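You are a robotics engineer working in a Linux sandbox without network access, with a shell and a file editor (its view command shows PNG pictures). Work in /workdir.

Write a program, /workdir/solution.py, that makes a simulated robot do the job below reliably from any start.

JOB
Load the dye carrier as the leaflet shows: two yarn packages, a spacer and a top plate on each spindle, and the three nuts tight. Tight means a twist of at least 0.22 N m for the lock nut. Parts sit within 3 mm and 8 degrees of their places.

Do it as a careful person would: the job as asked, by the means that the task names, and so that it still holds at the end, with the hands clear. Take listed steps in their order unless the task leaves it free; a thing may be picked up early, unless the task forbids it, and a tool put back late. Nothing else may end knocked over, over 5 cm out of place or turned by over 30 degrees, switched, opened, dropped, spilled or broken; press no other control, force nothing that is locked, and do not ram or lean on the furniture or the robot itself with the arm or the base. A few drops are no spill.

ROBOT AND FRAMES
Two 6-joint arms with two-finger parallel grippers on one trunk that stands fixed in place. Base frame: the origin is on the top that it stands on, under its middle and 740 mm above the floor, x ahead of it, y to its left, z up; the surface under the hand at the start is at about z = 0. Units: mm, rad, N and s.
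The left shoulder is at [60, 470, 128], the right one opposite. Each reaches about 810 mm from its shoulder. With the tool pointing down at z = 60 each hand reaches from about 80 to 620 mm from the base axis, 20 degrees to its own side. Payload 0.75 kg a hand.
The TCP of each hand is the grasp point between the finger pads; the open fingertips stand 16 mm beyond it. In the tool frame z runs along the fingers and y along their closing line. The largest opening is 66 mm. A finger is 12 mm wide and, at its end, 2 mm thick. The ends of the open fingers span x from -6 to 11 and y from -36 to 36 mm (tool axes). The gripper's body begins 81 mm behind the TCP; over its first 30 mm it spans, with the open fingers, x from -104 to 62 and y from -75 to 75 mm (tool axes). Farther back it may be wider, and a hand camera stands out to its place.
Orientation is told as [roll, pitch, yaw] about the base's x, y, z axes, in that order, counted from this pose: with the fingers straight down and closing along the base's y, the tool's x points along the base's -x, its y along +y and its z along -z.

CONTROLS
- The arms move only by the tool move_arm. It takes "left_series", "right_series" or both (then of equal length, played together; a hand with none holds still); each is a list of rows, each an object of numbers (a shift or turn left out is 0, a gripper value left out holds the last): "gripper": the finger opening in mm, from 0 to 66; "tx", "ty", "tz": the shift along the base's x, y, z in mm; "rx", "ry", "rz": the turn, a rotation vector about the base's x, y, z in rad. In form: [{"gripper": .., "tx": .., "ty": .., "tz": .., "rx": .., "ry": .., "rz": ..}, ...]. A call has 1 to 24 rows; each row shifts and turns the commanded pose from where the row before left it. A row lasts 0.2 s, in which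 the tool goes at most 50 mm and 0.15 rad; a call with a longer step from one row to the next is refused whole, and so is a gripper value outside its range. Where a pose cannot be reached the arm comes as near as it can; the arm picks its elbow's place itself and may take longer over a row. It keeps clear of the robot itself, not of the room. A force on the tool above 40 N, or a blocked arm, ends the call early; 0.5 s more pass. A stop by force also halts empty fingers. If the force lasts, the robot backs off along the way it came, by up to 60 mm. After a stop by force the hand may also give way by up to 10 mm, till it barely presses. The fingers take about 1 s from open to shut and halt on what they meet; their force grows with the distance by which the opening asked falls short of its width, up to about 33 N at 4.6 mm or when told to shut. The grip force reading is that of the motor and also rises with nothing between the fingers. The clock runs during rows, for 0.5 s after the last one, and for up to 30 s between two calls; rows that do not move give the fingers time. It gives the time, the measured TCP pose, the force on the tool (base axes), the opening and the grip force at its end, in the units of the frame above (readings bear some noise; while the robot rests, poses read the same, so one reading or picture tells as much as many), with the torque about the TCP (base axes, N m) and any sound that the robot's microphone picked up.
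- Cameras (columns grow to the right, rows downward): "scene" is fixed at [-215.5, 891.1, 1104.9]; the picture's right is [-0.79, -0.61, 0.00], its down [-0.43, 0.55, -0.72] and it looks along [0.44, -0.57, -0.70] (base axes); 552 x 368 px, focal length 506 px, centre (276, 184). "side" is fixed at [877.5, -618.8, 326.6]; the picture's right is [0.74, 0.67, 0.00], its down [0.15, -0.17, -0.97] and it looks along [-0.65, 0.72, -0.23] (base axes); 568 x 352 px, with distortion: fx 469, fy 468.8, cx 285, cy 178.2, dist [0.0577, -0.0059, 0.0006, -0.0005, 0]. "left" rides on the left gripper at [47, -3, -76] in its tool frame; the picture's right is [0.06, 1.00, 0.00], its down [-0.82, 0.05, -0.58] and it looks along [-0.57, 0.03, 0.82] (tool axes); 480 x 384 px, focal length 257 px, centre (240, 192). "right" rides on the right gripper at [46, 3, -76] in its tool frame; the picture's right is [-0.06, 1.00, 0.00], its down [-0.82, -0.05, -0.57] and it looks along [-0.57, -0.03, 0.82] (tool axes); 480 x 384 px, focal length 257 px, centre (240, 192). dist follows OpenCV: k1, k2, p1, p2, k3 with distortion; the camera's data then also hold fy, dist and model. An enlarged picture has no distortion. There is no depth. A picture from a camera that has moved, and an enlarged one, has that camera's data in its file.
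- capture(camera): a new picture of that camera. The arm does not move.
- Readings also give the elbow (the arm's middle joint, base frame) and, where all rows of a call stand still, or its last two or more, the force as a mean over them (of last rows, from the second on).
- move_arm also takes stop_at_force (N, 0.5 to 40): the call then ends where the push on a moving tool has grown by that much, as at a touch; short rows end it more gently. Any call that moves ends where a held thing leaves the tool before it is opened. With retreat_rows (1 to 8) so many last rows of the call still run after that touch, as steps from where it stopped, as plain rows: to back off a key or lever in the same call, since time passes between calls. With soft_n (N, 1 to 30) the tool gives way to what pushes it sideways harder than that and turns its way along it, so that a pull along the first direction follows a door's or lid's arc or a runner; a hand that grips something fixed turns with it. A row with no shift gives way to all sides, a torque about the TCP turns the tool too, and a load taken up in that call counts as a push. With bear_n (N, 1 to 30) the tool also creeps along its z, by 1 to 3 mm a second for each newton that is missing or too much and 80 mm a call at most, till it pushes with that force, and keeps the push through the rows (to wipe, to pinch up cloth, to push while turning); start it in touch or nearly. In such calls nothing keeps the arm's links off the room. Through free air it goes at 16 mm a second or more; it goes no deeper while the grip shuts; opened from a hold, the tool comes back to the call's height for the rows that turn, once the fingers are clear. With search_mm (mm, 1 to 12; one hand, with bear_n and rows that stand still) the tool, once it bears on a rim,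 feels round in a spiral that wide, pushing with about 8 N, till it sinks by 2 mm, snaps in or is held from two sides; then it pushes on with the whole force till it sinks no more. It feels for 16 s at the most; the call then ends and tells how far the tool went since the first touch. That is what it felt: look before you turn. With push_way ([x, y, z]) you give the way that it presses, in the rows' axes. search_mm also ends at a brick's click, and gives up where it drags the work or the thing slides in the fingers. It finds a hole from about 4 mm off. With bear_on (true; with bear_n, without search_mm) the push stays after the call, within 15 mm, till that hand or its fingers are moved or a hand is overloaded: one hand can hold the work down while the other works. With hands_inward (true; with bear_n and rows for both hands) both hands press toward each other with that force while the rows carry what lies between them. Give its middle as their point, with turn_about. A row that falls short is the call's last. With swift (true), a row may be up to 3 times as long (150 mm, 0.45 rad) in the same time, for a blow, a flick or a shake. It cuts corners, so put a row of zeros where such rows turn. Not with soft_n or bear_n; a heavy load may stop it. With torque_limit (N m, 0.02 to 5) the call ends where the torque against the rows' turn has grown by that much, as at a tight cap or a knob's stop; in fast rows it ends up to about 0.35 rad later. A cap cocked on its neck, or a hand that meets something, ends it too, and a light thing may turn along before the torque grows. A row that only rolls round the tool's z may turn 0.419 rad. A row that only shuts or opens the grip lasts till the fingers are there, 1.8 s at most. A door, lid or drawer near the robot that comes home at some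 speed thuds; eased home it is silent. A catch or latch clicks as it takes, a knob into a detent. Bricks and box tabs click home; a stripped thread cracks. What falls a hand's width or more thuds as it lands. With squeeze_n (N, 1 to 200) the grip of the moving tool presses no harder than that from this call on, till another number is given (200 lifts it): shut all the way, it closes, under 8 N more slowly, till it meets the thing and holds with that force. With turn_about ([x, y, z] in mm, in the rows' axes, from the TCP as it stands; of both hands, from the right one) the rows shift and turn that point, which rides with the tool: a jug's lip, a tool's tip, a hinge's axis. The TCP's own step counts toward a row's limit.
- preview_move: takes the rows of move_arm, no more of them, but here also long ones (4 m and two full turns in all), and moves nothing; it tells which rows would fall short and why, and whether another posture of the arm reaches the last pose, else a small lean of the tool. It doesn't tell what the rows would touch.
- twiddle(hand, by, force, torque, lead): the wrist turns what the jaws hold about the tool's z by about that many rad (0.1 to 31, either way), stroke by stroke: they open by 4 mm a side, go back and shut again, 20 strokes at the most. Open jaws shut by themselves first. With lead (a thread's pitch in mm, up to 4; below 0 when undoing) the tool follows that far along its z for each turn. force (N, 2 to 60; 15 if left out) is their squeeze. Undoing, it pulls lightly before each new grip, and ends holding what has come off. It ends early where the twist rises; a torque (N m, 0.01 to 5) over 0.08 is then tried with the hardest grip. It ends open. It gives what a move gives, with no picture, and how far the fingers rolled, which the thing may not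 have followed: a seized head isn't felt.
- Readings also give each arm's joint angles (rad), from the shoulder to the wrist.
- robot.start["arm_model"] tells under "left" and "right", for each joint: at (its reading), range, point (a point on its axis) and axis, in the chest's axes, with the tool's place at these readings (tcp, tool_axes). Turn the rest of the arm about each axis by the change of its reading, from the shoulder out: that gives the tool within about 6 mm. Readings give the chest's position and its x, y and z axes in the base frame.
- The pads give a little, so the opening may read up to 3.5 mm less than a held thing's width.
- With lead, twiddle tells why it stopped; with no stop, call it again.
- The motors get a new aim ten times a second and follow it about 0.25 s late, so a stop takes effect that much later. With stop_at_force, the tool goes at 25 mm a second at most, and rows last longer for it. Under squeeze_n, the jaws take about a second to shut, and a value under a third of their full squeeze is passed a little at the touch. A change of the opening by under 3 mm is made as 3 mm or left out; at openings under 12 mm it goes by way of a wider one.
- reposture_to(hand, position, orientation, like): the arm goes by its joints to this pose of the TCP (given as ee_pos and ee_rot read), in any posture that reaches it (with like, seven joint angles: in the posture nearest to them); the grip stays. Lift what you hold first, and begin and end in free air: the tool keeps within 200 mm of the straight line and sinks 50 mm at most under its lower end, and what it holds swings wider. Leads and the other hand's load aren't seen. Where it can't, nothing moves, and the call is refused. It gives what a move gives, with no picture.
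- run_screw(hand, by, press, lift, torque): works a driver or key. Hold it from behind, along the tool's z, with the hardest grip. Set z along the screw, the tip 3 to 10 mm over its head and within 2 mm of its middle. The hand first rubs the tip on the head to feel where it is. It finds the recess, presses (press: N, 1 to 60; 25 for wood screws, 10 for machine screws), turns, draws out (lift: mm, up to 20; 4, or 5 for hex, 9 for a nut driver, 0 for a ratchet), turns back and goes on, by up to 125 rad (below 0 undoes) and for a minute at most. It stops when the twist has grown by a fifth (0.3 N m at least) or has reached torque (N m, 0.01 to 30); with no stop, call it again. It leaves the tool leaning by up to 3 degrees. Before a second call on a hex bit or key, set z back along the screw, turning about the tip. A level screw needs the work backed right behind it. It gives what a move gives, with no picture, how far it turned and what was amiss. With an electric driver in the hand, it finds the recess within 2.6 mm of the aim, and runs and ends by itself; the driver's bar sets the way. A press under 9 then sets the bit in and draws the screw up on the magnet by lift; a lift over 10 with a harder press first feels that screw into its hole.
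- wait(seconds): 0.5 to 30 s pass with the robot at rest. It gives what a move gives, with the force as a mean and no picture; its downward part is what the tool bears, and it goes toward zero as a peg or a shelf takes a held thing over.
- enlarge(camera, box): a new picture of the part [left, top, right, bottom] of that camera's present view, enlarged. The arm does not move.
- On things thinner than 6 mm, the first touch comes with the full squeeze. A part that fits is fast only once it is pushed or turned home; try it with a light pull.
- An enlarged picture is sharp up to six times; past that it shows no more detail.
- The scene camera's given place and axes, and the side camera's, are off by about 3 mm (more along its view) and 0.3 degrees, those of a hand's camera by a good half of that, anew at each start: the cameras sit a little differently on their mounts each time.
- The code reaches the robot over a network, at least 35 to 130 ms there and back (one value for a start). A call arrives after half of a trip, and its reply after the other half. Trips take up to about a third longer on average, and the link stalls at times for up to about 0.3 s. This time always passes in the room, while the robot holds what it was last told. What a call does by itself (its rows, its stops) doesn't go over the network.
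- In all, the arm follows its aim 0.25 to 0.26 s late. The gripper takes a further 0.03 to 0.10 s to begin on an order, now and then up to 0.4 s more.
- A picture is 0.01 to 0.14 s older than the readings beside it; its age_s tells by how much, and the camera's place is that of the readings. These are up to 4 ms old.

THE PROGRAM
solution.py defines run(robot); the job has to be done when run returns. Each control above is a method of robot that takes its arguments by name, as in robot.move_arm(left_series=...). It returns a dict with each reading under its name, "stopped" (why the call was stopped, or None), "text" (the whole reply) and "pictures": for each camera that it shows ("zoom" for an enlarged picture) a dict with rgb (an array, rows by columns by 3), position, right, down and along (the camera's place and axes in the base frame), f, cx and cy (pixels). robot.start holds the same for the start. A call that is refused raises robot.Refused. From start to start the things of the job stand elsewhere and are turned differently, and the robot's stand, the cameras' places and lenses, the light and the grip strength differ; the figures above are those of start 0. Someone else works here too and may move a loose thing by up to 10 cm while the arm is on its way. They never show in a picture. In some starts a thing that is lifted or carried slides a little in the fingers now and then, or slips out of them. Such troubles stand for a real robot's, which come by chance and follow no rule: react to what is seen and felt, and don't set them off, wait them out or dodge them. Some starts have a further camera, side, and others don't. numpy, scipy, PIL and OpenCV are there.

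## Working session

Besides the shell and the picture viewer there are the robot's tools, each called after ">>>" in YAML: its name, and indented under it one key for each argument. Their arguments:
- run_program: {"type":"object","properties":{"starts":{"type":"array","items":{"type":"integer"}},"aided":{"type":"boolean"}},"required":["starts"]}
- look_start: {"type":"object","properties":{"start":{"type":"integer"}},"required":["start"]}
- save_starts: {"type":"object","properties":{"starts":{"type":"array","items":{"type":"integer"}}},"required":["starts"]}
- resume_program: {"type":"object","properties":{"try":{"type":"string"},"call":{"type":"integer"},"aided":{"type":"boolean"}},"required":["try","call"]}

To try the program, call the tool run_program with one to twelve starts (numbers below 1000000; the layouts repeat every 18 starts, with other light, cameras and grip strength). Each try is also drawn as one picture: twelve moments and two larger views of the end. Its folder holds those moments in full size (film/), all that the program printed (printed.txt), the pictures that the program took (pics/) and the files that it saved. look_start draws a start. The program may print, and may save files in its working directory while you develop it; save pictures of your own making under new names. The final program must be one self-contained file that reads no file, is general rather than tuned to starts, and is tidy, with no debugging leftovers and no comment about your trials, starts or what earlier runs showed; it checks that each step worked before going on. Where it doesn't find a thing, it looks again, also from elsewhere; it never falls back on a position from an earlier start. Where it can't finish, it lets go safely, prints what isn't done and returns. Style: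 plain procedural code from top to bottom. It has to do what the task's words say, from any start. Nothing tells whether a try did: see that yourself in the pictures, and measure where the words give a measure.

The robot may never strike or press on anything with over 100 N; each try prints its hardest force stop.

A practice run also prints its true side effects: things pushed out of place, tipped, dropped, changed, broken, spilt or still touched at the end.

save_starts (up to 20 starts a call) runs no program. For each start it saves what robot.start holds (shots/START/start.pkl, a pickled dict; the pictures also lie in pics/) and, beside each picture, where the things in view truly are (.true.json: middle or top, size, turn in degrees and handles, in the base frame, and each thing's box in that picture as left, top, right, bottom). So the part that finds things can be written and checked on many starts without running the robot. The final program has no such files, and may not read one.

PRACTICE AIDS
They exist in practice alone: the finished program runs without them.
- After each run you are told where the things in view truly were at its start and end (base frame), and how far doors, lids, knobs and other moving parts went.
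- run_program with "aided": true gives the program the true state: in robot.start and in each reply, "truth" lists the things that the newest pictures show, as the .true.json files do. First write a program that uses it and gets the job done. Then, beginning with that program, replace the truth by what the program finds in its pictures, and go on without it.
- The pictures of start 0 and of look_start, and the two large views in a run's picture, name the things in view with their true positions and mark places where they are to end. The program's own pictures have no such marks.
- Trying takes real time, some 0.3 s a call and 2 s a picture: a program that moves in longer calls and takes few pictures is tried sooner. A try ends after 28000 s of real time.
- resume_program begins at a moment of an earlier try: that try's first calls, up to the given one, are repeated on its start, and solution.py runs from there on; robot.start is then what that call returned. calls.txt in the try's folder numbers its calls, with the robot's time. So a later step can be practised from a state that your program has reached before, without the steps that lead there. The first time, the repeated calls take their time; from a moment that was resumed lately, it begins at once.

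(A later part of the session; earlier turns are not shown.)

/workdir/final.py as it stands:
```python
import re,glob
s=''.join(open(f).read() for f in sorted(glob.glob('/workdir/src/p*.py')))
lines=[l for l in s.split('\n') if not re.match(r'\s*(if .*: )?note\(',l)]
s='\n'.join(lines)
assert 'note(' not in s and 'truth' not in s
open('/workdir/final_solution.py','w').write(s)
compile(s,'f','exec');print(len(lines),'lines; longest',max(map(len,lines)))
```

```bash
cd /workdir; python3 final.py; sed -n 1,520p final_solution.py
```

```text
1594 lines; longest 120
"""Load the dye carrier: cotton packages, spacers, polyester packages, top plates and lock nuts.

Lengths are in mm and angles in rad, in the base frame unless a name or comment says otherwise.
"""
import cv2
import numpy as np
from scipy.optimize import least_squares
from scipy.spatial.transform import Rotation

UP = np.array([0.0, 0.0, 1.0])
HANDS = ('left', 'right')

# The parts in the leaflet's order. A part's place is the middle of its top face.
ORDER = ('cotton', 'spacer', 'polyester', 'plate', 'nut')
HEIGHT = {'cotton': 60, 'spacer': 10, 'polyester': 44, 'plate': 14, 'nut': 15}
RADIUS = {'cotton': 27, 'spacer': 23, 'polyester': 27, 'plate': 25, 'nut': 15}
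GRIP_WIDTH = {'cotton': 52.3, 'spacer': 44.4, 'polyester': 52.3, 'plate': 22.8, 'nut': 28.5}
OPENING = {'cotton': 66, 'spacer': 56, 'polyester': 66, 'plate': 36, 'nut': 42}
SEATED_TOP = {'washer': 31, 'cotton': 91, 'spacer': 101, 'polyester': 145, 'plate': 159, 'nut': 184}
TRAY_FLOOR = 5
SPINDLE_TIP = 180
SPINDLE_CIRCLE = 58
CARRIER_RADIUS = 94

ARM = {}
WORLD = {}


# ---------------------------------------------------------------- kinematics
# Joint vectors hold waist, shoulder, elbow, forearm roll, wrist pitch and wrist roll, with signs
# chosen so that both arms share one model.

MOVING_JOINTS = [0, 1, 3, 4, 5, 6]
FINGERS_DOWN = np.diag([-1.0, 1.0, -1.0])
DEAD_BAND = np.array([3.0, 17.0, 9.0, 4.0, 4.0, 4.0]) * 1e-3
WAIST_LIMIT = 1.34


def norm(v):
    return float(np.linalg.norm(v))


def unit(v):
    return np.asarray(v, float) / norm(v)


def turn(vector):
    return cv2.Rodrigues(np.asarray(vector, float))[0]


def turn_vector(matrix):
    return Rotation.from_matrix(matrix).as_rotvec()


def turn_onto(a, b):
    """The smallest rotation that takes the unit vector a to the unit vector b."""
    cross = np.cross(a, b)
    if norm(cross) < 1e-9:
        return np.eye(3) if a @ b > 0 else np.diag([1.0, -1.0, -1.0])
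    return turn(unit(cross) * np.arctan2(norm(cross), a @ b))


def about_y(a):
    c, s = np.cos(a), np.sin(a)
    return np.array([[c, 0, s], [0, 1, 0], [-s, 0, c]])


def about_z(a):
    c, s = np.cos(a), np.sin(a)
    return np.array([[c, -s, 0], [s, c, 0], [0, 0, 1]])


def wrapped(a):
    return (a + np.pi) % (2 * np.pi) - np.pi


def set_up_arm(start, hand):
    model = start['arm_model'][hand]
    points = np.array(model['point']) + start['chest position']
    side = np.sign(model['axis'][0][2])
    signs = np.array([side, 1, 1, side, 1, side])
    limits = np.sort(np.array(model['range'])[MOVING_JOINTS] * signs[:, None], axis=1)
    limits[0] = -WAIST_LIMIT, WAIST_LIMIT
    upper = points[3] - points[1]
    ARM[hand] = arm = {
        'signs': signs,
        'limits': limits,
        'shoulder': points[1],
        'upper': norm(upper),
        'lean': np.arccos(unit(upper)[2]) - model['at'][1],
        'fore': norm(points[5] - points[3]),
        'hand': norm(np.array(model['tcp']) + start['chest position'] - points[5]),
        'offsets': np.zeros(6),
        'mount': np.zeros(6),
        'backlash': 0.0,
        'slack': 0.0,
        'side': np.zeros(6),
        'lag': np.c_[[0, 0.012, 0.003, 0, 0, 0], [0, 6e-5, 1e-5, 0, 0, 0], DEAD_BAND],
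        'lag_doubt': np.array([np.diag([0.008, gain, 0.3 * band]) ** 2 for gain, band in
                               zip([0, 5e-5, 4e-5, 1e-4, 1e-4, 0], DEAD_BAND)]),
        'opening': start[hand + '_gripper_width'],
        'held': None,
    }
    arm['joints'] = np.array(start[hand + '_joint angles'])[MOVING_JOINTS] * signs
    arm['command'] = arm['joints'].copy()


def forward(hand, q):
    """TCP, tool axes, elbow and wrist for the joint vector q."""
    arm = ARM[hand]
    waist = about_z(q[0])
    elbow = arm['shoulder'] + arm['upper'] * (waist @ about_y(q[1] + arm['lean']))[:, 2]
    fore = waist @ about_y(q[1] + q[2])
    wrist = elbow + arm['fore'] * fore[:, 2]
    axes = fore @ about_z(q[3]) @ about_y(q[4]) @ about_z(q[5])
    return wrist + arm['hand'] * axes[:, 2], axes, elbow, wrist


def inverse(hand, tcp, axes, near=None):
    """The elbow-up joint vector for a tool pose, or None where the arm is too short."""
    arm = ARM[hand]
    reach = tcp - arm['hand'] * axes[:, 2] - arm['shoulder']
    a, b, d = arm['upper'], arm['fore'], norm(reach)
    if not abs(a - b) + 1 < d < a + b:
        return None
    waist = np.arctan2(reach[1], reach[0])
    upper = np.arctan2(norm(reach[:2]), reach[2]) - np.arccos((a * a + d * d - b * b) / (2 * a * d))
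    fore = upper + np.arccos((d * d - a * a - b * b) / (2 * a * b))
    m = (about_z(waist) @ about_y(fore)).T @ axes
    q = np.array([waist, upper - arm['lean'], fore - upper + arm['lean'], np.arctan2(m[1, 2], m[0, 2]),
                  np.arccos(np.clip(m[2, 2], -1, 1)), np.arctan2(m[2, 1], -m[2, 0])])
    return q if near is None else near + wrapped(q - near)


def correction(hand):
    """What has to be added to the joint readings to give the true joint angles."""
    arm = ARM[hand]
    return arm['offsets'] - [arm['backlash'] * arm['slack'], 0, 0, 0, 0, 0]


def true_joints(hand):
    return ARM[hand]['joints'] + correction(hand)


def tool_pose(hand):
    return forward(hand, true_joints(hand))[:2]


def limit_margin(hand, q):
    """How far the true joint vector q stays from the joints' stops."""
    reading = q - ARM[hand]['offsets']
    limits = ARM[hand]['limits']
    return min((reading - limits[:, 0]).min(), (limits[:, 1] - reading).min())


def elbow_bend(hand, q):
    return q[2] - ARM[hand]['lean'] - max(ARM[hand]['offsets'][2], 0)


# ---------------------------------------------------------------- motion
# The soft joints rest off their command by a sag, which grows with the lever of the arm's weight,
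# and by a friction band. Both are learned from every move and added to the next command.

def lag_terms(hand, q, side):
    tcp, axes, elbow, wrist = forward(hand, q)
    outward = about_z(q[0])[:, 0]
    weight = wrist + 80 * axes[:, 2]
    fall = np.cross(weight - wrist, -UP)
    pitch_axis = axes @ about_z(-q[5])[:, 1]
    levers = [0, ((weight + elbow) / 2 - ARM[hand]['shoulder']) @ outward * 1.4 - 300,
              (weight - elbow) @ outward - 280, fall @ unit(wrist - elbow), fall @ pitch_axis, 0]
    return np.c_[np.ones(6), levers, -side]


def command_for(hand, q, side):
    arm = ARM[hand]
    aim = q - (lag_terms(hand, q, side) * arm['lag']).sum(axis=1)
    return np.clip(aim, arm['limits'][:, 0] + 0.004, arm['limits'][:, 1] - 0.004)


def learn_lag(hand, travels):
    arm = ARM[hand]
    terms = lag_terms(hand, arm['joints'], arm['side'])
    for j, travel in enumerate(travels):
        doubt = arm['lag_doubt'][j]
        doubt += np.diag([0.0007 + 0.004 * min(abs(travel), 1), 0, 0.0002]) ** 2
        if travel * arm['side'][j] > 0.002:
            gain = doubt @ terms[j] / (terms[j] @ doubt @ terms[j] + 0.002 ** 2)
            surprise = arm['joints'][j] - arm['command'][j] - terms[j] @ arm['lag'][j]
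            arm['lag'][j] += gain * np.clip(surprise, -0.025, 0.025)
            doubt -= np.outer(gain, terms[j] @ doubt)


def take_readings(reply):
    for hand, arm in ARM.items():
        q = np.array(reply[hand + '_joint angles'])[MOVING_JOINTS] * arm['signs']
        arm['slack'] = np.clip(arm['slack'] + (q[0] - arm['joints'][0]) / max(arm['backlash'], 1e-3), -1, 1)
        arm['joints'] = q
        arm['opening'] = reply[hand + '_gripper_width']
        arm['torque'] = np.array(reply[hand + '_ft_torque'])
        arm['force'] = np.array(reply[hand + '_ft_force'])
    return reply


def reading_for(hand, q):
    """The joint readings at which the arm will truly stand at q, coming from where it is."""
    arm = ARM[hand]
    travel = q[0] - true_joints(hand)[0]
    slack = np.sign(travel) if abs(travel) > 0.001 else arm['slack']
    return q - arm['offsets'] + [arm['backlash'] * slack, 0, 0, 0, 0, 0]


def command_joints(robot, hand, command):
    tcp, axes = forward(hand, command)[:2]
    return take_readings(robot.reposture_to(
        hand=hand, position=tcp.tolist(),
        orientation=Rotation.from_matrix(axes @ FINGERS_DOWN).as_euler('xyz').tolist(),
        like=np.insert(command * ARM[hand]['signs'], 2, 0).tolist()))


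def finish_move(robot, hand, reply, command, side):
    """Note the arm's new command and tell whether the move ran to its end.

    A move that is cut short leaves the command unknown, so the arm is then told to stay where it is.
    """
    arm = ARM[hand]
    arrived = not reply['stopped'] and 'out of reach' not in reply['text']
    arm['side'] = side * arrived
    arm['command'] = command if arrived else command_for(hand, arm['joints'], arm['side'])
    if not arrived:
        try:
            command_joints(robot, hand, arm['command'])
        except robot.Refused:
            arm['command'] = arm['joints'].copy()
    return arrived


def rows_between(a, b):
    shift, spin = b[0] - a[0], turn_vector(b[1] @ a[1].T)
    count = int(max(norm(shift) / 49, norm(spin) / 0.147)) + 1
    return [dict(zip(('tx', 'ty', 'tz', 'rx', 'ry', 'rz'), (np.r_[shift, spin] / count).tolist()))
            for _ in range(count)]


def follow(robot, hand, path, free=True, opening=None, **options):
    """Move through a list of true joint vectors. `free` says that the hand touches nothing."""
    arm = ARM[hand]
    before = goal = arm['joints']
    command, side = arm['command'], arm['side']
    rows = [] if opening is None else [{'gripper': opening}]
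    for q in path:
        reading = reading_for(hand, q)
        side = np.where(np.abs(reading - goal) > 0.0015 / len(path), np.sign(reading - goal), side)
        aim = command_for(hand, reading, side)
        rows += rows_between(forward(hand, command), forward(hand, aim))
        goal, command = reading, aim
    rows.append({})
    for first in range(0, len(rows), 24):
        reply = take_readings(robot.move_arm(**{hand + '_series': rows[first:first + 24]}, **options))
        if not finish_move(robot, hand, reply, command, side):
            return False
    if free:
        learn_lag(hand, goal - before)
    return True


def joint_line(a, b, step):
    return list(np.linspace(a, b, int(np.abs(b - a).max() / step) + 2)[1:])


def swing(robot, hand, q):
    """Go quickly to the true joint vector q; shoulder and elbow rather end too high than too low."""
    arm = ARM[hand]
    goal = reading_for(hand, q)
    travel = np.where(np.abs(goal - arm['joints']) > 0.06, goal - arm['joints'], 0)
    side = np.where(travel, np.sign(travel), [0, -1, -1, 0, 0, 0])
    command = command_for(hand, goal, side)
    try:
        reply = command_joints(robot, hand, command)
    except robot.Refused:
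        return follow(robot, hand, joint_line(true_joints(hand), q, 0.09))
    if not finish_move(robot, hand, reply, command, side):
        return False
    learn_lag(hand, travel)
    return True


def glide(robot, hand, tcp, axes=None, step=30, free=True, opening=None):
    """Move the tool along a straight line, `step` mm a row, as far as the arm reaches."""
    origin, start_axes = tool_pose(hand)
    spin = np.zeros(3) if axes is None else turn_vector(axes @ start_axes.T)
    count = int(max(norm(tcp - origin) / step, norm(spin) / 0.11)) + 1
    shares = np.arange(1, count + 1) / count
    if count > 1:
        shares = np.insert(shares, -1, 1 - 0.3 / count)
    path = [true_joints(hand)]
    for share in shares:
        q = inverse(hand, origin + share * (tcp - origin), turn(share * spin) @ start_axes, path[-1])
        if q is None or np.abs(q - path[-1]).max() > 0.8:
            break
        path.append(q)
    return follow(robot, hand, path[1:], free, opening) and len(path) > len(shares)


def creep(robot, hand, tcp, axes, sides=None):
    """Come down on a pose with each joint arriving from a set side, so that its friction repeats.

    Without `sides` they are those that the joints keep on the way further down. Gives the sides.
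    """
    q = inverse(hand, tcp, axes, true_joints(hand))
    lower = inverse(hand, tcp - 10 * UP, axes, q)
    if q is None or lower is None:
        return sides
    if sides is None:
        sides = np.where(lower - q > [0, -0.002, 0, 0, 0, 0], 1, -1)
    run_up = sides * np.maximum(np.abs(lower - q), 0.01)
    path = joint_line(true_joints(hand), q - run_up, 0.05) + [q - share * run_up for share in (1, 0.55, 0.2, 0)]
    if follow(robot, hand, path, free=False):
        ARM[hand]['lag'][:, 0] += 0.6 * np.clip(true_joints(hand) - q, -0.015, 0.015)
    return sides


def set_fingers(robot, hand, opening):
    take_readings(robot.move_arm(**{hand + '_series': [{'gripper': opening}]}))
# ---------------------------------------------------------------- clearance and choice of poses

LIFT = 85
BESIDE_PART = (80, 35)
BESIDE_SPINDLE = (32, 60)
HOVER = 9


def box_points(x, y, z):
    """Points on the faces of a box, at most 12 mm apart."""
    grid = np.stack(np.meshgrid(*[np.linspace(a, b, int(abs(b - a) / 12) + 2) for a, b in (x, y, z)]), -1)
    inside = np.zeros(grid.shape[:3], bool)
    inside[1:-1, 1:-1, 1:-1] = True
    return grid[~inside]


HAND_BODY = np.vstack([
    box_points((-25, 25), (-76, 76), (-98, -72)),
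    box_points((-28, 28), (-32, 32), (-235, -98)),
    box_points((-105, -55), (-25, 25), (-145, -83)),
    box_points((-55, 62), (-22, 22), (-111, -81)),
    box_points((25, 62), (-18, 18), (-95, -62)),
])


def finger_points(opening):
    points = []
    for z in np.linspace(16, -62, 9):
        share = min((16 - z) / 61, 1)
        for x in np.linspace(-6 - 18 * share, 6 + 24 * share, 5):
            for y in opening / 2 + np.linspace(0, 2 + 30 * share, 3):
                points += [(x, y, z), (x, -y, z)]
    return np.array(points)


def obstacles(without=None):
    """Everything the hand has to keep off, as upright cylinders (x, y, radius, top)."""
    found = [(0, 0, 35, 900), (0, 0, 65, 70)] + WORLD['clutter']
    found += [(*arm['shoulder'][:2], radius, top) for arm in ARM.values() for radius, top in ((105, 20), (92, 170))]
    for part in WORLD['loose']:
        if part is not without:
            half = HEIGHT[part['kind']] / 2
            middle, lean = part['top'] - half * part['axis'], norm(part['axis'][:2])
            radius = RADIUS[part['kind']]
            found.append((*middle[:2], radius + half * lean, middle[2] + half * abs(part['axis'][2]) + radius * lean))
    if WORLD['spindles'] is not None:
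        found.append((*WORLD['spindles'].mean(axis=0), CARRIER_RADIUS, SEATED_TOP['washer']))
        for place, stack in zip(WORLD['spindles'], WORLD['stacks']):
            found.append((*place, 7, SPINDLE_TIP))
            found += [(*place, RADIUS[kind], top) for kind, top in stack.items()]
    return np.array(found, float)


def gap(points, cylinders):
    """The least gap between the points and the cylinders, 99 at the most."""
    low, high = points.min(axis=0), points.max(axis=0)
    apart = np.maximum(low[:2] - cylinders[:, :2], cylinders[:, :2] - high[:2]).max(axis=1) - cylinders[:, 2]
    near = cylinders[np.maximum(apart, low[2] - cylinders[:, 3]) < 99]
    sideways = np.hypot(points[:, :1] - near[:, 0], points[:, 1:2] - near[:, 1]) - near[:, 2]
    return np.maximum(sideways, points[:, 2:] - near[:, 3]).min(initial=99)


def clearance(hand, q, cylinders, fingers):
    """The least gap between the hand and its surroundings; a tray's rim counts as being everywhere."""
    tcp, axes, elbow, wrist = forward(hand, q)
    body, tips = HAND_BODY @ axes.T + tcp, fingers @ axes.T + tcp
    forearm = np.linspace(wrist, elbow, 12)
    return min(gap(body, cylinders), gap(tips, cylinders) + 2, gap(forearm, cylinders) - 35, body[:, 2].min() - 14)


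def planned_grip(kind, tilt):
    """A part's top and axis in the tool frame, for a tool that leans so that its camera is over the bore."""
    if kind in ('cotton', 'polyester'):
        along, depth = max(47 / np.tan(tilt) - 76, -8), 12
    else:
        along, depth = 11, {'spacer': 0.5, 'plate': 0.5, 'nut': 3}[kind]
    axis = np.array([np.sin(tilt), 0, -np.cos(tilt)])
    return {'kind': kind, 'top': np.array([0, 0, along]) + depth * axis, 'axis': axis}


def pose_holding(grip, top, heading, axis=UP):
    """The tool pose that has the gripped part's top and axis there, the fingers pointing along `heading`."""
    upright = turn_onto(grip['axis'], UP)
    axes = turn_onto(UP, axis) @ about_z(heading - np.arctan2(upright[1, 2], upright[0, 2])) @ upright
    return top - axes @ grip['top'], axes


def pose_over_part(grip, part, heading, height, back=0):
    top = part['top'] + height * part['axis'] - back * about_z(heading)[:, 0]
    return pose_holding(grip, top, heading, part['axis'])


def pose_over_spindle(grip, index, heading, height, back=0):
    top = np.r_[WORLD['spindles'][index], SPINDLE_TIP + height + HEIGHT[grip['kind']]]
    return pose_holding(grip, top - back * about_z(heading)[:, 0], heading)


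def posture_cost(hand, q):
    """Zero for an easy posture, rising near full stretch, a straight wrist, a joint's stop or the arm's foot."""
    if q is None or limit_margin(hand, q) < 0.05 or elbow_bend(hand, q) < 0.25 or q[4] < 0.2 or abs(q[3]) > 2:
        return np.inf
    tcp, _, _, wrist = forward(hand, q)
    line = np.linspace(tcp, wrist, 6) - ARM[hand]['shoulder']
    from_foot = np.hypot(np.hypot(*line[:, :2].T), np.maximum(line[:, 2] + 20, 0)).min()
    return (40 * max(0.65 - elbow_bend(hand, q), 0) + 25 * max(0.6 - q[4], 0)
            + 60 * max(0.15 - limit_margin(hand, q), 0) + 2 * max(155 - from_foot, 0))


def shunning(heading, shunned):
    """A cost for having the fingers close along the same line as in an attempt that failed."""
    return sum(40 * np.cos(heading - other) ** 12 for other in shunned)


def plan_release(hand, grip, index, shunned=()):
    """The best way to bring a part down on a spindle: (cost, heading, height of its top at release)."""
    kind, place = grip['kind'], WORLD['spindles'][index]
    outward = np.arctan2(*(place - ARM[hand]['shoulder'][:2])[::-1])
    cylinders, fingers = obstacles(), finger_points(OPENING[kind])
    own = np.hypot(*(cylinders[:, :2] - place).T) < 1
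    cylinders = cylinders[~own | (cylinders[:, 2] < 10)]
    best = (np.inf, None, None)
    for swerve in np.radians([10, 14, 20, 28, 36, 44, 52, 60, 70, 80]):
        for heading in (outward + swerve, outward - swerve):
            way = [inverse(hand, *pose_over_spindle(grip, index, heading, *offset))
                   for offset in ((HOVER + 8,), BESIDE_SPINDLE)]
            cost = max(posture_cost(hand, q) for q in way)
            if cost == np.inf or np.ptp(way, axis=0)[5] > 1:
                continue
            cost += 4 * swerve + shunning(heading, shunned)
            for height in np.arange(SEATED_TOP[kind], SPINDLE_TIP + HEIGHT[kind] - 8, 5):
                if cost + 0.25 * (height - SEATED_TOP[kind]) >= best[0]:
                    break
                q = inverse(hand, *pose_holding(grip, np.r_[place, height], heading))
                if posture_cost(hand, q) < np.inf and clearance(hand, q, cylinders, fingers) > 7:
                    best = (cost + 0.25 * (height - SEATED_TOP[kind]), heading, height)
    return best


def plan_grasp(hand, grip, part, wrist_roll):
    """The best heading to grip a part from: (cost, heading)."""
    cylinders, fingers = obstacles(part), finger_points(OPENING[part['kind']])
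    best = (np.inf, None)
    for heading in np.radians(np.arange(0, 360, 7.5)):
        way = [inverse(hand, *pose_over_part(grip, part, heading, *offset)) for offset in ((0,), (LIFT,), BESIDE_PART)]
        cost = max(posture_cost(hand, q) for q in way)
        if cost == np.inf or np.ptp(way, axis=0)[5] > 1:
            continue
        q = way[0]
        cost += 1.2 * abs(q[5] - wrist_roll) + 2 * abs(q[3]) + shunning(heading, part.get('shunned', ()))
        tcp, axes, _, wrist = forward(hand, q)
        cost += 0.3 * max(wrist[0] - max(part['top'][0], 380), 0)
        cost += 3 * max(5 - gap(fingers @ axes.T + tcp, WORLD['rims']), 0)
        if cost < best[0]:
            room = min(clearance(hand, q, cylinders, fingers) for q in way)
            cost += 2 * max(12 - room, 0) if room > 3 else np.inf
            best = min(best, (cost, heading), key=lambda choice: choice[0])
    return best


def plan_transfer(kind, index):
    """The cheapest way to take a loose part to a spindle: (cost, hand, part, grip, heading of the grasp)."""
    best = (np.inf, None, None, None, None)
    for hand in HANDS:
        side = np.sign(ARM[hand]['shoulder'][1])
        for tilt in (30, 33, 36, 39, 42):
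            grip = planned_grip(kind, np.radians(tilt))
            cost, heading, height = plan_release(hand, grip, index)
            cost += 0.7 * (tilt - 30)
            for part in WORLD['loose']:
                across = 10 * (side * part['top'][1] < 0)
                if part['kind'] == kind and cost + across < best[0]:
                    q = inverse(hand, *pose_holding(grip, np.r_[WORLD['spindles'][index], height], heading))
                    extra, grasp = plan_grasp(hand, grip, part, q[5])
                    if cost + across + extra < best[0]:
                        best = (cost + across + extra, hand, part, grip, grasp)
    return best


def path_risk(hand, a, b):
    """How much the joints' straight way from a to b grazes things, given that the arm may sag."""
    arm = ARM[hand]
    cylinders, points = obstacles() + (0, 0, 0, 16), finger_points(arm['opening'])
    if arm['held']:
        kind, top, axis = (arm['held'][key] for key in ('kind', 'top', 'axis'))
        rim = np.vstack([circle(top - depth * axis, axis, share * RADIUS[kind], 16)
                         for depth in (0, HEIGHT[kind] / 2, HEIGHT[kind]) for share in (0.3, 0.65, 1)])
        points = np.vstack([points, rim])
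    return sum(max(12 - clearance(hand, q, cylinders, points), 0) ** 2 for q in joint_line(a, b, 0.04))


def circle(centre, axis, radius, count):
    angles = np.arange(count) * 2 * np.pi / count
    return centre + radius * np.c_[np.cos(angles), np.sin(angles), 0 * angles] @ turn_onto(UP, axis).T


def raised(hand, q, height):
```

```bash
cd /workdir; sed -n 520,1080p final_solution.py
```

```text
def raised(hand, q, height):
    """The pose q with its TCP at least that high, drawn toward the shoulder if the arm is too short."""
    tcp, axes = forward(hand, q)[:2]
    inward = unit(np.r_[ARM[hand]['shoulder'][:2] - tcp[:2], 0])
    for back in range(0, 200, 10):
        high = inverse(hand, np.r_[tcp[:2], max(tcp[2], height)] + back * inward, axes, q)
        if high is not None and elbow_bend(hand, high) > 0.3:
            limits = ARM[hand]['limits'] + ARM[hand]['offsets'][:, None]
            return np.clip(high, limits[:, 0] + 0.04, limits[:, 1] - 0.04)
    return q


def travel(robot, hand, goal):
    """Go to the true joint vector `goal`, over raised way points where the direct way is not clear."""
    start = true_joints(hand)
    routes = [[goal]]
    for height in (170, 240, 280, 320):
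        first, last = raised(hand, start, height), raised(hand, goal, height)
        routes += [[first, goal], [last, goal], [first, last, goal]]
    best = (np.inf, None)
    for route in sorted(routes, key=len):
        if best[0] > 10 * len(route):
            risk = 10 * len(route) + sum(path_risk(hand, a, b) for a, b in zip([start] + route, route))
            best = min(best, (risk, route), key=lambda choice: choice[0])
    return all(swing(robot, hand, q) for q in best[1])
# ---------------------------------------------------------------- pictures

BLURS = (8.0, 4.0, 2.0, 1.0)


def make_view(hand, picture):
    """A hand camera's picture with the arm's state, the pixels free of the fingers and its edges."""
    arm = ARM[hand]
    tcp, axes = forward(hand, arm['joints'])[:2]
    given = Rotation.from_matrix(np.c_[picture['right'], picture['down'], picture['along']]).as_matrix()
    view = {'hand': hand, 'joints': arm['joints'].copy(), 'slack': arm['slack'], 'jitter': np.zeros(6),
            'mount': (axes.T @ (picture['position'] - tcp), axes.T @ given),
            'rgb': np.asarray(picture['rgb'], np.float32), 'f': picture['f'],
            'centre': np.array([picture['cx'], picture['cy']]) - 0.5}
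    view['free'] = np.ones(view['rgb'].shape[:2], np.float32)
    fingers = (finger_points(arm['opening']) - view['mount'][0]) @ view['mount'][1]
    for points in (fingers[0::2], fingers[1::2]):
        points = points[points[:, 2] > 8]
        pixels = view['centre'] + view['f'] * points[:, :2] / points[:, 2:]
        cv2.fillConvexPoly(view['free'], cv2.convexHull(pixels.astype(np.int32)), 0)
    view['edges'] = edge_fields(view['rgb'], view['free'])
    place_camera(view)
    return view


def place_camera(view):
    """Set the camera's true place and axes from the arm's present calibration."""
    arm = ARM[view['hand']]
    q = view['joints'] + view['jitter'] + arm['offsets'] - [arm['backlash'] * view['slack'], 0, 0, 0, 0, 0]
    tcp, axes = view['tool'] = forward(view['hand'], q)[:2]
    view['eye'] = tcp + axes @ (view['mount'][0] + arm['mount'][:3])
    view['axes'] = axes @ view['mount'][1] @ turn(arm['mount'][3:])


def project(view, points):
    local = (points - view['eye']) @ view['axes']
    return view['centre'] + view['f'] * local[..., :2] / np.maximum(local[..., 2:], 1e-3)


def point_at_height(view, pixel, height):
    ray = view['axes'] @ np.r_[(pixel - view['centre']) / view['f'], 1]
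    return view['eye'] + ray * (height - view['eye'][2]) / ray[2]


def sample(image, pixels):
    pixels = np.clip(pixels, -9, 9000).astype(np.float32)
    return cv2.remap(image, pixels if pixels.ndim == 3 else pixels[None], None, cv2.INTER_LINEAR)


def edge_fields(rgb, free):
    """Thinned colour edges as vectors of their doubled angle, blurred from coarse to fine."""
    smooth = cv2.GaussianBlur(rgb, (0, 0), 0.8)
    dx, dy = (cv2.Scharr(smooth, -1, *way) / 32 for way in ((1, 0), (0, 1)))
    cos, sin = (dx * dx - dy * dy).mean(axis=2), 2 * (dx * dy).mean(axis=2)
    power = np.hypot(cos, sin) + 1e-6
    angle = np.arctan2(sin, cos) / 2
    pixels = np.dstack(np.indices(power.shape)[::-1])
    across = np.dstack([np.cos(angle), np.sin(angle)])
    ridge = (power >= sample(power, pixels + across)) & (power > sample(power, pixels - across))
    strength = np.sqrt(power)
    weight = ridge * free * strength / (strength + 2 + 3 * np.median(strength))
    field = np.dstack([cos, sin]) * (weight / power)[..., None]
    return {blur: cv2.GaussianBlur(field, (0, 0), blur) * np.float32(2.5 * blur) for blur in BLURS}


# ---------------------------------------------------------------- fitting shapes to edges
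# A shape is a list of upright tubes (x, y, bore, radius, low, high) and of circles (x, y, z, radius).

PROFILE = {
    'cotton': [(12.5, 0.3, 4), (24, 4, 56), (27, 7, 53)],
    'polyester': [(12.5, 0.3, 4), (24, 4, 40), (27, 7, 37)],
    'spacer': [(23, 0.5, 9.5)],
    'plate': [(11.85, 0.3, 11), (25, 11, 12.5)],
    'nut': [(14.35, 0.5, 10)],
}
BORE = {'cotton': 6.5, 'polyester': 6.5, 'spacer': 6.5, 'plate': 6.5, 'nut': 5.4}
CHAMFER = {'cotton': 1.2, 'polyester': 1.2, 'spacer': 1.0, 'plate': 0.5, 'nut': 0.85}
RIM = ([(0, 0, -1, CARRIER_RADIUS, 4, 24)], [])
WASHER = ([(0, 0, -1, 14, -3, 0), (0, 0, -1, 6, 0, 20)], [(0, 0, -7, 26)])
TIP = ([(0, 0, -1, 5, -23, -1)], [(0, 0, 0, 4)])


def part_shape(kind, x=0, y=0, z=0):
    bore, chamfer = BORE[kind], CHAMFER[kind]
    tubes = [(x, y, bore, radius, z - low, z - high) for radius, high, low in PROFILE[kind]]
    return tubes, [(x, y, z, bore + chamfer), (x, y, z - chamfer, bore), (x, y, z + chamfer - HEIGHT[kind], bore)]


def spindle_offsets(yaw):
    return circle(np.zeros(3), UP, SPINDLE_CIRCLE, 3) @ about_z(yaw).T


def joined(shapes):
    return [tube for shape in shapes for tube in shape[0]], [ring for shape in shapes for ring in shape[1]]


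def spindle_shape(stack, x=0, y=0):
    bare = ([(x, y, -1, 14, 28, 31), (x, y, -1, 6, 31, 157), (x, y, -1, 5, 157, SPINDLE_TIP - 1)],
            [(x, y, 24, 26), (x, y, SPINDLE_TIP, 4)])
    return joined([bare] + [part_shape(kind, x, y, top) for kind, top in stack.items()])


def carrier_shape():
    return joined([RIM] + [spindle_shape(stack, x, y) for (x, y, _), stack in zip(spindle_offsets(0), WORLD['stacks'])])


def unhidden(points, eye, tubes):
    """Which points can be seen from the eye past all the tubes."""
    seen = np.ones(len(points), bool)
    rays = eye - points
    for x, y, bore, radius, low, high in tubes:
        shares = np.clip(np.sort((np.array([low, high]) - points[:, 2:]) / (rays[:, 2:] + 1e-9), axis=1), 0, 1)
        start = points[:, :2] - (x, y)
        nearest = -(start * rays[:, :2]).sum(axis=1) / ((rays[:, :2] ** 2).sum(axis=1) + 1e-9)
        apart = [np.hypot(*(start + share[:, None] * rays[:, :2]).T)
                 for share in (np.clip(nearest, *shares.T), *shares.T)]
        seen &= ~((shares[:, 1] > shares[:, 0] + 1e-4) & (apart[0] < radius - 0.02)
                  & (np.maximum(*apart[1:]) > bore + 0.02))
    return seen


def outline(shape, eye):
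    """Points and directions of the shape's edges that can be seen from the eye, in the shape's frame."""
    tubes, circles = shape
    points, ways = [], []
    for x, y, z, radius in circles + [(x, y, z, radius) for x, y, _, radius, *ends in tubes for z in ends]:
        rim = circle(np.zeros(3), UP, 1, int(10 * np.sqrt(radius)))
        points.append((x, y, z) + radius * rim)
        ways.append(np.cross(UP, rim))
    for x, y, _, radius, low, high in tubes:
        away, count = norm(eye[:2] - (x, y)), int((high - low) / 4)
        if away > radius and count:
            for side in (-1, 1):
                angle = np.arctan2(eye[1] - y, eye[0] - x) + side * np.arccos(radius / away)
                foot = (x, y, 0) + radius * about_z(angle)[:, 0]
                points.append(foot + np.linspace(low, high, count + 2)[1:-1, None] * UP)
                ways.append(np.tile(UP, (count, 1)))
    points, ways = np.vstack(points), np.vstack(ways)
    seen = unhidden(points, eye, tubes)
    return points[seen], ways[seen]


def edge_match(views, shape, place, frame, steps, blur):
    """The summed edge strength along the shape for each step (shift, turn), its points in sight and in all."""
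    total, in_sight, count = np.zeros(len(steps)), 0, 0
    turns = Rotation.from_rotvec(steps[:, 3:]).as_matrix() @ frame
    middle = steps.mean(axis=0)
    for view in views:
        points, ways = outline(shape, (view['eye'] - place - middle[:3]) @ turn(middle[3:]) @ frame)
        to_camera = (turns.transpose(0, 2, 1) @ view['axes']).astype(np.float32)
        local = points.astype(np.float32) @ to_camera + ((place + steps[:, None, :3] - view['eye']) @ view['axes'])
        flat = local[..., :2] / np.maximum(local[..., 2:], 1)
        pixels = view['centre'] + view['f'] * flat
        way = ways @ to_camera.mean(axis=0)
        way = way[:, :2] - flat.mean(axis=0) * way[:, 2:]
        angle = 2 * np.arctan2(way[:, 1], way[:, 0])
        field = sample(view['edges'][blur], pixels)
        total -= field[..., 0] @ np.cos(angle) + field[..., 1] @ np.sin(angle)
        in_sight += sample(view['free'], pixels.mean(axis=0)).sum()
        count += len(points)
    return total, in_sight, count


def fit_shape(views, shape, place, frame, spread, count=240):
    """Search about a pose, `spread` wide in each of its six numbers, for the best match with the edges.

    Gives the place, the frame, the mean edge strength of the points in sight and their share of all.
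    """
    spread = np.asarray(spread, float)
    reach = max(norm(spread[:2]) * view['f'] / norm(place - view['eye']) for view in views)
    random = np.random.default_rng(0)
    mean, root = np.zeros(6), np.eye(6)
    for blur in [blur for blur in BLURS if blur < max(reach / 2, 2.1)]:
        for _ in range(4):
            draws = random.standard_normal((count // 2, 6)) @ root.T
            draws = mean + np.vstack([draws, -draws])
            score = edge_match(views, shape, place, frame, draws * spread, blur)[0]
            best = draws[np.argsort(0.3 * (draws ** 2).sum(axis=1) - score)[:count // 10]]
            root = np.linalg.cholesky((best - mean).T @ (best - mean) / len(best) + 0.05 * root @ root.T)
            mean = best.mean(axis=0)
    step = mean * spread
    score, in_sight, points = edge_match(views, shape, place, frame, step[None], BLURS[-1])
    return place + step[:3], turn(step[3:]) @ frame, score[0] / max(in_sight, 1), in_sight / max(points, 1)


def fit_part(views, kind, top, axis=UP, shift=3.0, rise=3.0, lean=0.12, count=240):
    spread = [shift, shift, rise, lean, lean, 0]
    top, frame, quality, in_sight = fit_shape(views, part_shape(kind), top, turn_onto(UP, axis), spread, count)
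    return {'kind': kind, 'top': top, 'axis': frame[:, 2], 'quality': quality, 'in_sight': in_sight}


# ---------------------------------------------------------------- finding parts by colour

def ramp(value, low, high):
    return np.clip((value - low) / (high - low), 0, 1)


def colour_rings(view, kind):
    """What a part looks like from above, as (likeness of each pixel, inner radius, outer radius)."""
    red, green, blue = view['rgb'].transpose(2, 0, 1) / 255
    light = view['rgb'].max(axis=2) / 255
    is_red = ramp((red - np.maximum(green, blue)) / (light + 0.08), 0.2, 0.35)
    is_blue = ramp((blue - np.maximum(red, green)) / (light + 0.08), 0.15, 0.3)
    is_pale = ramp(red, 0.3, 0.45) * (1 - is_blue)
    if kind == 'cotton':
        return [(is_red, 7, 12), (is_pale * (1 - is_red), 15, 23)]
    if kind == 'polyester':
        return [(is_blue, 7, 12), (is_pale, 15, 23)]
    if kind == 'spacer':
        is_dark = (1 - ramp(light, 0.42, 0.55)) * (1 - is_blue) * (1 - ramp(green - red, 0.05, 0.1))
        return [(is_dark, 9, 21), (np.maximum(is_blue, ramp(light, 0.35, 0.5)), 26, 31)]
    is_hole = np.maximum(is_blue, ramp(cv2.dilate(light, np.ones((15, 15))) - light, 0.08, 0.2))
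    is_gold = ramp((np.minimum(red, 1.25 * green) - blue) / (light + 0.08), 0.3, 0.45)
    if kind == 'plate':
        is_metal = is_pale * (1 - is_red) * (1 - is_gold)
        return [(is_metal, 8, 11), (is_metal, 12, 19), (is_hole, 0, 4)]
    is_gold = np.maximum(is_gold, ramp(green, 0.95, 0.99))
    return [(is_gold, 7, 13), (1 - is_gold, 18, 22)]


def colour_candidates(view, kind):
    """Places in the work area where the colours fit a part that stands on a tray or on the table."""
    cell = 1.5
    grid = np.stack(np.broadcast_arrays(np.arange(20, 600, cell)[:, None], np.arange(-560, 560, cell),
                                        HEIGHT[kind] + TRAY_FLOOR - 1), axis=-1)
    pixels = project(view, grid)
    free, likeness = sample(view['free'], pixels), 1
    for image, inner, outer in colour_rings(view, kind):
        half = int(outer / cell) + 1
        radii = cell * np.hypot(*np.mgrid[-half:half + 1, -half:half + 1])
        ring = ((radii >= inner) & (radii <= outer)).astype(np.float32)
        ring /= ring.sum()
        likeness *= (cv2.filter2D(sample(image, pixels) * free, -1, ring)
                     / np.maximum(cv2.filter2D(free, -1, ring), 0.7))
    likeness = cv2.GaussianBlur(likeness, (0, 0), 1)
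    found = []
    while likeness.max() > 0.62 and len(found) < 12:
        i, j = np.unravel_index(likeness.argmax(), likeness.shape)
        found.append(grid[i, j])
        cv2.circle(likeness, (int(j), int(i)), 16, 0, -1)
    return found


def sight_parts(view):
    """The loose parts in a picture, as sightings (view, kind, pixel of the top's middle)."""
    fits = [fit_part([view], kind, top, shift=2, rise=6, count=120)
            for kind in ORDER if missing(kind) for top in colour_candidates(view, kind)]
    return [(view, part['kind'], project(view, part['top']))
            for part in fits if part['quality'] > 0.38 and part['in_sight'] > 0.6]


def missing(kind):
    return sum(kind not in stack for stack in WORLD['stacks'])


def find_carrier(views, near_yaw):
    """Search the work area for the carrier's rim, then for its turn: (middle, yaw, quality)."""
    spindle = spindle_shape(min(WORLD['stacks'], key=len))
    yaws = near_yaw + np.radians(np.arange(-60, 60, 2))
    steps = np.array([(x, y, 0, 0, 0, 0) for x in range(-220, 221, 4) for y in range(-180, 181, 4)], float)
    around = np.array([320.0, 20.0, 0.0])
    score = edge_match(views, RIM, around, np.eye(3), steps, 2.0)[0]
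    fits = []
    for _ in range(2):
        step = steps[score.argmax()]
        score[np.abs(steps - step).max(axis=1) < 20] = -np.inf
        feet = np.pad(np.vstack([spindle_offsets(yaw) for yaw in yaws]), ((0, 0), (0, 3)))
        match = edge_match(views, spindle, around + step[:3], np.eye(3), feet, 2.0)[0].reshape(-1, 3).sum(axis=1)
        fits.append(fit_carrier(views, around + step[:3], yaws[match.argmax()]))
    return max(fits, key=lambda fit: fit[2])


def fit_carrier(views, middle, yaw, shift=3.0, spin=0.04):
    middle, frame, quality, in_sight = fit_shape(views, carrier_shape(), middle, about_z(yaw),
                                                 [shift, shift, 0, 0, 0, spin], 120)
    return middle, yaw + turn_vector(frame @ about_z(-yaw))[2], quality * min(in_sight * len(views) / 0.15, 1)


# ---------------------------------------------------------------- calibration
# The joints' true zeros, the waist's backlash and the cameras' mounts are found from the way the
# same things lie in pictures taken from different postures.

CALIBRATION_SPREAD = np.r_[[0.04] * 6, [2.0] * 3, [0.004] * 3, 0.005]


def apply_calibration(numbers, views):
    for arm, own in zip(ARM.values(), numbers[:26].reshape(2, 13) * CALIBRATION_SPREAD):
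        arm['offsets'], arm['mount'], arm['backlash'] = own[:6], own[6:12], own[12]
    for view in views:
        place_camera(view)


def softened(errors):
    """Residuals whose squares grow only with the logarithm, so that a false match does little harm."""
    size = (errors ** 2).sum(axis=-1, keepdims=True) / 6 + 1e-12
    return (errors * np.sqrt(np.log1p(size) / size)).ravel()


def sighted_place(sighting):
    view, kind, pixel = sighting
    return point_at_height(view, pixel, HEIGHT[kind] + TRAY_FLOOR)


def matching_pairs(first, second):
    """Pairs of sightings of the same parts in two pictures, by the shift that matches the most."""
    pairs = [(a, b) for a in first for b in second if a[1] == b[1]]
    shifts = np.array([sighted_place(a) - sighted_place(b) for a, b in pairs]).reshape(-1, 3)
    groups = [np.linalg.norm(shifts - shift, axis=1) < 14 for shift in shifts]
    worth = [group.sum() - (norm(shift) / 45) ** 2 for group, shift in zip(groups, shifts)]
    if not pairs or max(worth) < 1.5:
        return []
    return [pair for pair, agrees in zip(pairs, groups[np.argmax(worth)]) if agrees]


def clusters(sightings):
    """Sightings grouped by part, the best attested first."""
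    groups = []
    for sighting in sightings:
        for group in groups:
            if group[0][1] == sighting[1] and norm(sighted_place(group[0]) - sighted_place(sighting)) < 20:
                group.append(sighting)
                break
        else:
            groups.append([sighting])
    return sorted(groups, key=len, reverse=True)


def align_views(views, seen):
    """A first calibration that makes the pictures agree on where the parts stand."""
    pairs = [pair for i, first in enumerate(seen) for second in seen[:i] for pair in matching_pairs(first, second)]
    sightings = {id(sighting): sighting for pair in pairs for sighting in pair}

    def residuals(numbers, scale):
        apply_calibration(numbers, views)
        places = {key: sighted_place(sighting) for key, sighting in sightings.items()}
        return np.r_[numbers, softened(np.array([places[id(a)] - places[id(b)] for a, b in pairs]) / scale)]

    numbers = np.zeros(26)
    for scale in (15, 4):
        numbers = least_squares(residuals, numbers, args=(scale,), max_nfev=8).x
    apply_calibration(numbers, views)
    return numbers


def carrier_marks(middle, yaw):
    """The middles of the three washers, then the three spindle tips."""
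    return np.vstack([middle + spindle_offsets(yaw) + height * UP for height in (SEATED_TOP['washer'], SPINDLE_TIP)])


def sight_carrier_marks(view, middle, yaw):
    found = []
    for index, mark in enumerate(carrier_marks(middle, yaw)):
        if sample(view['free'], project(view, mark[None])).min() == 1:
            shape = WASHER if index < 3 else TIP
            place, _, quality, in_sight = fit_shape([view], shape, mark, np.eye(3), [2, 2, 0, 0, 0, 0], 80)
            if quality > 0.3 and in_sight > 0.7:
                found.append((view, index, project(view, place)))
    return found


def adjust_bundle(numbers, views, groups, carrier, marks):
    """Fit the calibration, the parts' places and the carrier's to all sightings together."""
    heights = np.array([HEIGHT[group[0][1]] + TRAY_FLOOR for group in groups])
    rows = [(view, 6 + index, pixel) for index, group in enumerate(groups) for view, _, pixel in group] + marks
    per_view = [(view, [row[1] for row in rows if row[0] is view],
                 np.array([row[2] for row in rows if row[0] is view]).reshape(-1, 2)) for view in views]

    def residuals(unknown, scale):
        apply_calibration(unknown, views)
        tops = unknown[29:].reshape(-1, 3)
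        places = np.vstack([carrier_marks(np.r_[unknown[26:28], 0], unknown[28]), tops])
        errors = np.vstack([project(view, places[indices]) - pixels for view, indices, pixels in per_view])
        return np.r_[unknown[:26], (unknown[26:29] - first_guess) / (100, 100, 1), softened(errors / scale),
                     softened((tops[:, 2:] - heights[:, None]) / (2 * scale))]

    tops = [np.median([sighted_place(sighting) for sighting in group], axis=0) for group in groups]
    first_guess = np.r_[carrier[0][:2], carrier[1]]
    unknown = np.r_[numbers, first_guess, np.ravel(tops)]
    for scale in (5, 1.5, 0.3):
        unknown = least_squares(residuals, unknown, args=(scale,), max_nfev=12).x
    apply_calibration(unknown, views)
    return unknown[:26], (np.r_[unknown[26:28], 0], unknown[28])


def calibrate(views, seen):
    """Calibrate both arms on the survey's pictures. Gives the carrier's middle and yaw, or None.

    Each hand finds the carrier by itself; making the two agree ties the arms together.
    """
    by_hand = [[view for view in views if view['hand'] == hand] for hand in HANDS]
    if sum(map(len, seen)) < 20 or min(map(len, by_hand)) < 4:
        return None
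    numbers, carrier, marks = align_views(views, seen), (np.zeros(3), 0), []
    for stage in range(3):
        groups, marks = [group for group in clusters(sum(seen, [])) if len(group) > 1], []
        for own in by_hand if stage else []:
            *carrier, quality = find_carrier(own, carrier[1]) if stage == 1 else fit_carrier(own, *carrier)
            if quality < 0.2:
                return None
            marks += [mark for view in own for mark in sight_carrier_marks(view, *carrier)]
        numbers, carrier = adjust_bundle(numbers, views, groups, carrier, marks)
    return carrier if fit_carrier(views, *carrier)[2] > 0.33 else None


# ---------------------------------------------------------------- keeping track of things

def look(robot, hand, box=None):
    """A picture from the hand's camera, or an enlarged part of one, once the arm has stopped swaying."""
    take_readings(robot.wait(seconds=0.5))
    if box is None:
        return make_view(hand, robot.capture(camera=hand)['pictures'][hand])
    return make_view(hand, robot.enlarge(camera=hand, box=box)['pictures']['zoom'])


def shows(view, point):
    return sample(view['free'], project(view, point[None])).min() == 1


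def set_carrier(middle, yaw):
    WORLD['carrier'] = (middle, yaw)
    WORLD['spindles'] = (middle + spindle_offsets(yaw))[:, :2]
    WORLD['carrier_seen'] = True


def fit_near(views, part, shifts):
    return max((fit_part(views, part['kind'], part['top'], part['axis'], shift, shift, 0.03 + 0.025 * shift)
                for shift in shifts), key=lambda fit: fit['quality'])


def fit_loose_part(views, part, shifts):
    """A part is taken to stand flat unless a lean fits the pictures clearly better."""
    leaning = fit_near(views, part, shifts)
    flat = fit_part(views, part['kind'], leaning['top'], UP, 1.5, 2, 0.003)
    return leaning if leaning['quality'] > flat['quality'] + (0.06 if part['kind'] == 'nut' else 0.02) else flat


def map_loose_parts(views, seen):
    """Keep the best attested parts of each kind, as many as the carrier still lacks."""
    found = []
    for group in clusters(sum(seen, [])):
        top = np.median([sighted_place(sighting) for sighting in group], axis=0)
        if norm((top - WORLD['carrier'][0])[:2]) > CARRIER_RADIUS:
            showing = [view for view in views if shows(view, top)] or [group[0][0]]
            part = fit_loose_part(showing, {'kind': group[0][1], 'top': top, 'axis': UP}, (3,))
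            found.append((part['quality'] * min(len(group), 3), part))
    ranked = [part for _, part in sorted(found, key=lambda entry: -entry[0]) if part['quality'] > 0.3]
    WORLD['loose'] = [part for kind in ORDER
                      for part in [part for part in ranked if part['kind'] == kind][:missing(kind)]]


def map_table(views):
    """Note where the cloth lies, where the trays' rims run and which spots of the table are bare."""
    cell, corner = 4, np.array([40, -660])
    grid = np.stack(np.broadcast_arrays(np.arange(corner[0], 620.0, cell)[:, None],
                                        np.arange(corner[1], 660, cell), 8), axis=-1)
    looks = cloth = tray = 0
    for view in views:
        red, green, blue = view['rgb'].transpose(2, 0, 1)
        pixels = project(view, grid)
        looks += sample(view['free'], pixels)
        cloth += sample(view['free'] * ((green > 1.4 * red + 5) & (green > 0.85 * blue)), pixels)
        tray += sample(view['free'] * (blue > 1.3 * np.maximum(red, green)), pixels)
    cloth, tray = cloth > 0.6 * looks + 0.1, np.uint8(tray > 0.4 * looks + 0.1)
    rims = []
    for contour in cv2.findContours(tray, cv2.RETR_EXTERNAL, cv2.CHAIN_APPROX_SIMPLE)[0]:
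        if cv2.contourArea(contour) * cell ** 2 > 150 ** 2:
            box = corner + cell * cv2.boxPoints(cv2.minAreaRect(contour))[:, ::-1]
            rims += [(x, y, 3, 12) for a, b in zip(box, np.roll(box, 1, axis=0)) for x, y in np.linspace(a, b, 60)]
    bare = cv2.erode(np.uint8((looks > 0.9) & ~cloth & (tray == 0)), np.ones((25, 25))) > 0
    WORLD['rims'] = np.reshape(rims, (-1, 4))
    WORLD['clutter'] = [(x, y, 15, 60) for x, y, _ in grid[::4, ::4][cloth[::4, ::4]]]
    WORLD['bare'] = grid[::4, ::4][bare[::4, ::4]][:, :2]


def confirmed(view, part, least_quality):
    """Do the edges and the colour of the part's top agree with the picture?"""
    image, _, outer = colour_rings(view, part['kind'])[0]
    pixels = project(view, circle(part['top'], part['axis'], min(outer - 1, 17), 36))
    free = sample(view['free'], pixels)
    return part['quality'] > least_quality and (sample(image, pixels) * free).sum() > 0.5 * max(free.sum(), 8)


def held_part(hand):
    """The part in the hand, placed in the base frame."""
    tcp, axes = tool_pose(hand)
    held = ARM[hand]['held']
    return {'kind': held['kind'], 'top': tcp + axes @ held['top'], 'axis': axes @ held['axis']}


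def held_bottom(hand):
    part = held_part(hand)
    return part['top'] - HEIGHT[part['kind']] * part['axis']


def measure_held(view, shifts=(1.5, 5)):
    """Find how the part sits in the fingers now. False if it isn't seen there."""
    hand, (tcp, axes) = view['hand'], view['tool']
    fit = fit_near([view], held_part(hand), shifts)
    if not confirmed(view, fit, 0.28):
        return False
    ARM[hand]['held'].update(top=axes.T @ (fit['top'] - tcp), axis=axes.T @ fit['axis'])
    return True


def only(view, free):
    return dict(view, free=free, edges=edge_fields(view['rgb'], free))


def past_held_part(view):
    """The view with the held part blanked out."""
    part = held_part(view['hand'])
    rims = np.vstack([circle(part['top'] - depth * part['axis'], part['axis'], radius + 1, 24)
                      for radius, *depths in PROFILE[part['kind']] for depth in depths])
    hull = cv2.convexHull(project(view, rims).astype(np.int32))
    return only(view, cv2.fillConvexPoly(view['free'].copy(), hull, 0))


def track_carrier(view):
    """Correct the carrier's place from a picture. False if it isn't seen near where it was.

    A picture of one spindle says little of the carrier's turn, so a new turn has to fit clearly better.
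    """
    middle, yaw, quality = fit_carrier([view], *WORLD['carrier'], 2.5, 0.004)
    for spread in ((3, 0.04), (7, 0.1)):
        if quality < 0.45:
            turned = fit_carrier([view], *WORLD['carrier'], *spread)
            if turned[2] > quality + 0.05:
                middle, yaw, quality = turned
    jump = np.linalg.norm((middle + spindle_offsets(yaw))[:, :2] - WORLD['spindles'], axis=1).max()
    found = quality > np.interp(jump, (3, 12), (0.26, 0.38))
    if found:
        set_carrier(middle, yaw)
    return found


def tip_through_bore(view, index):
```

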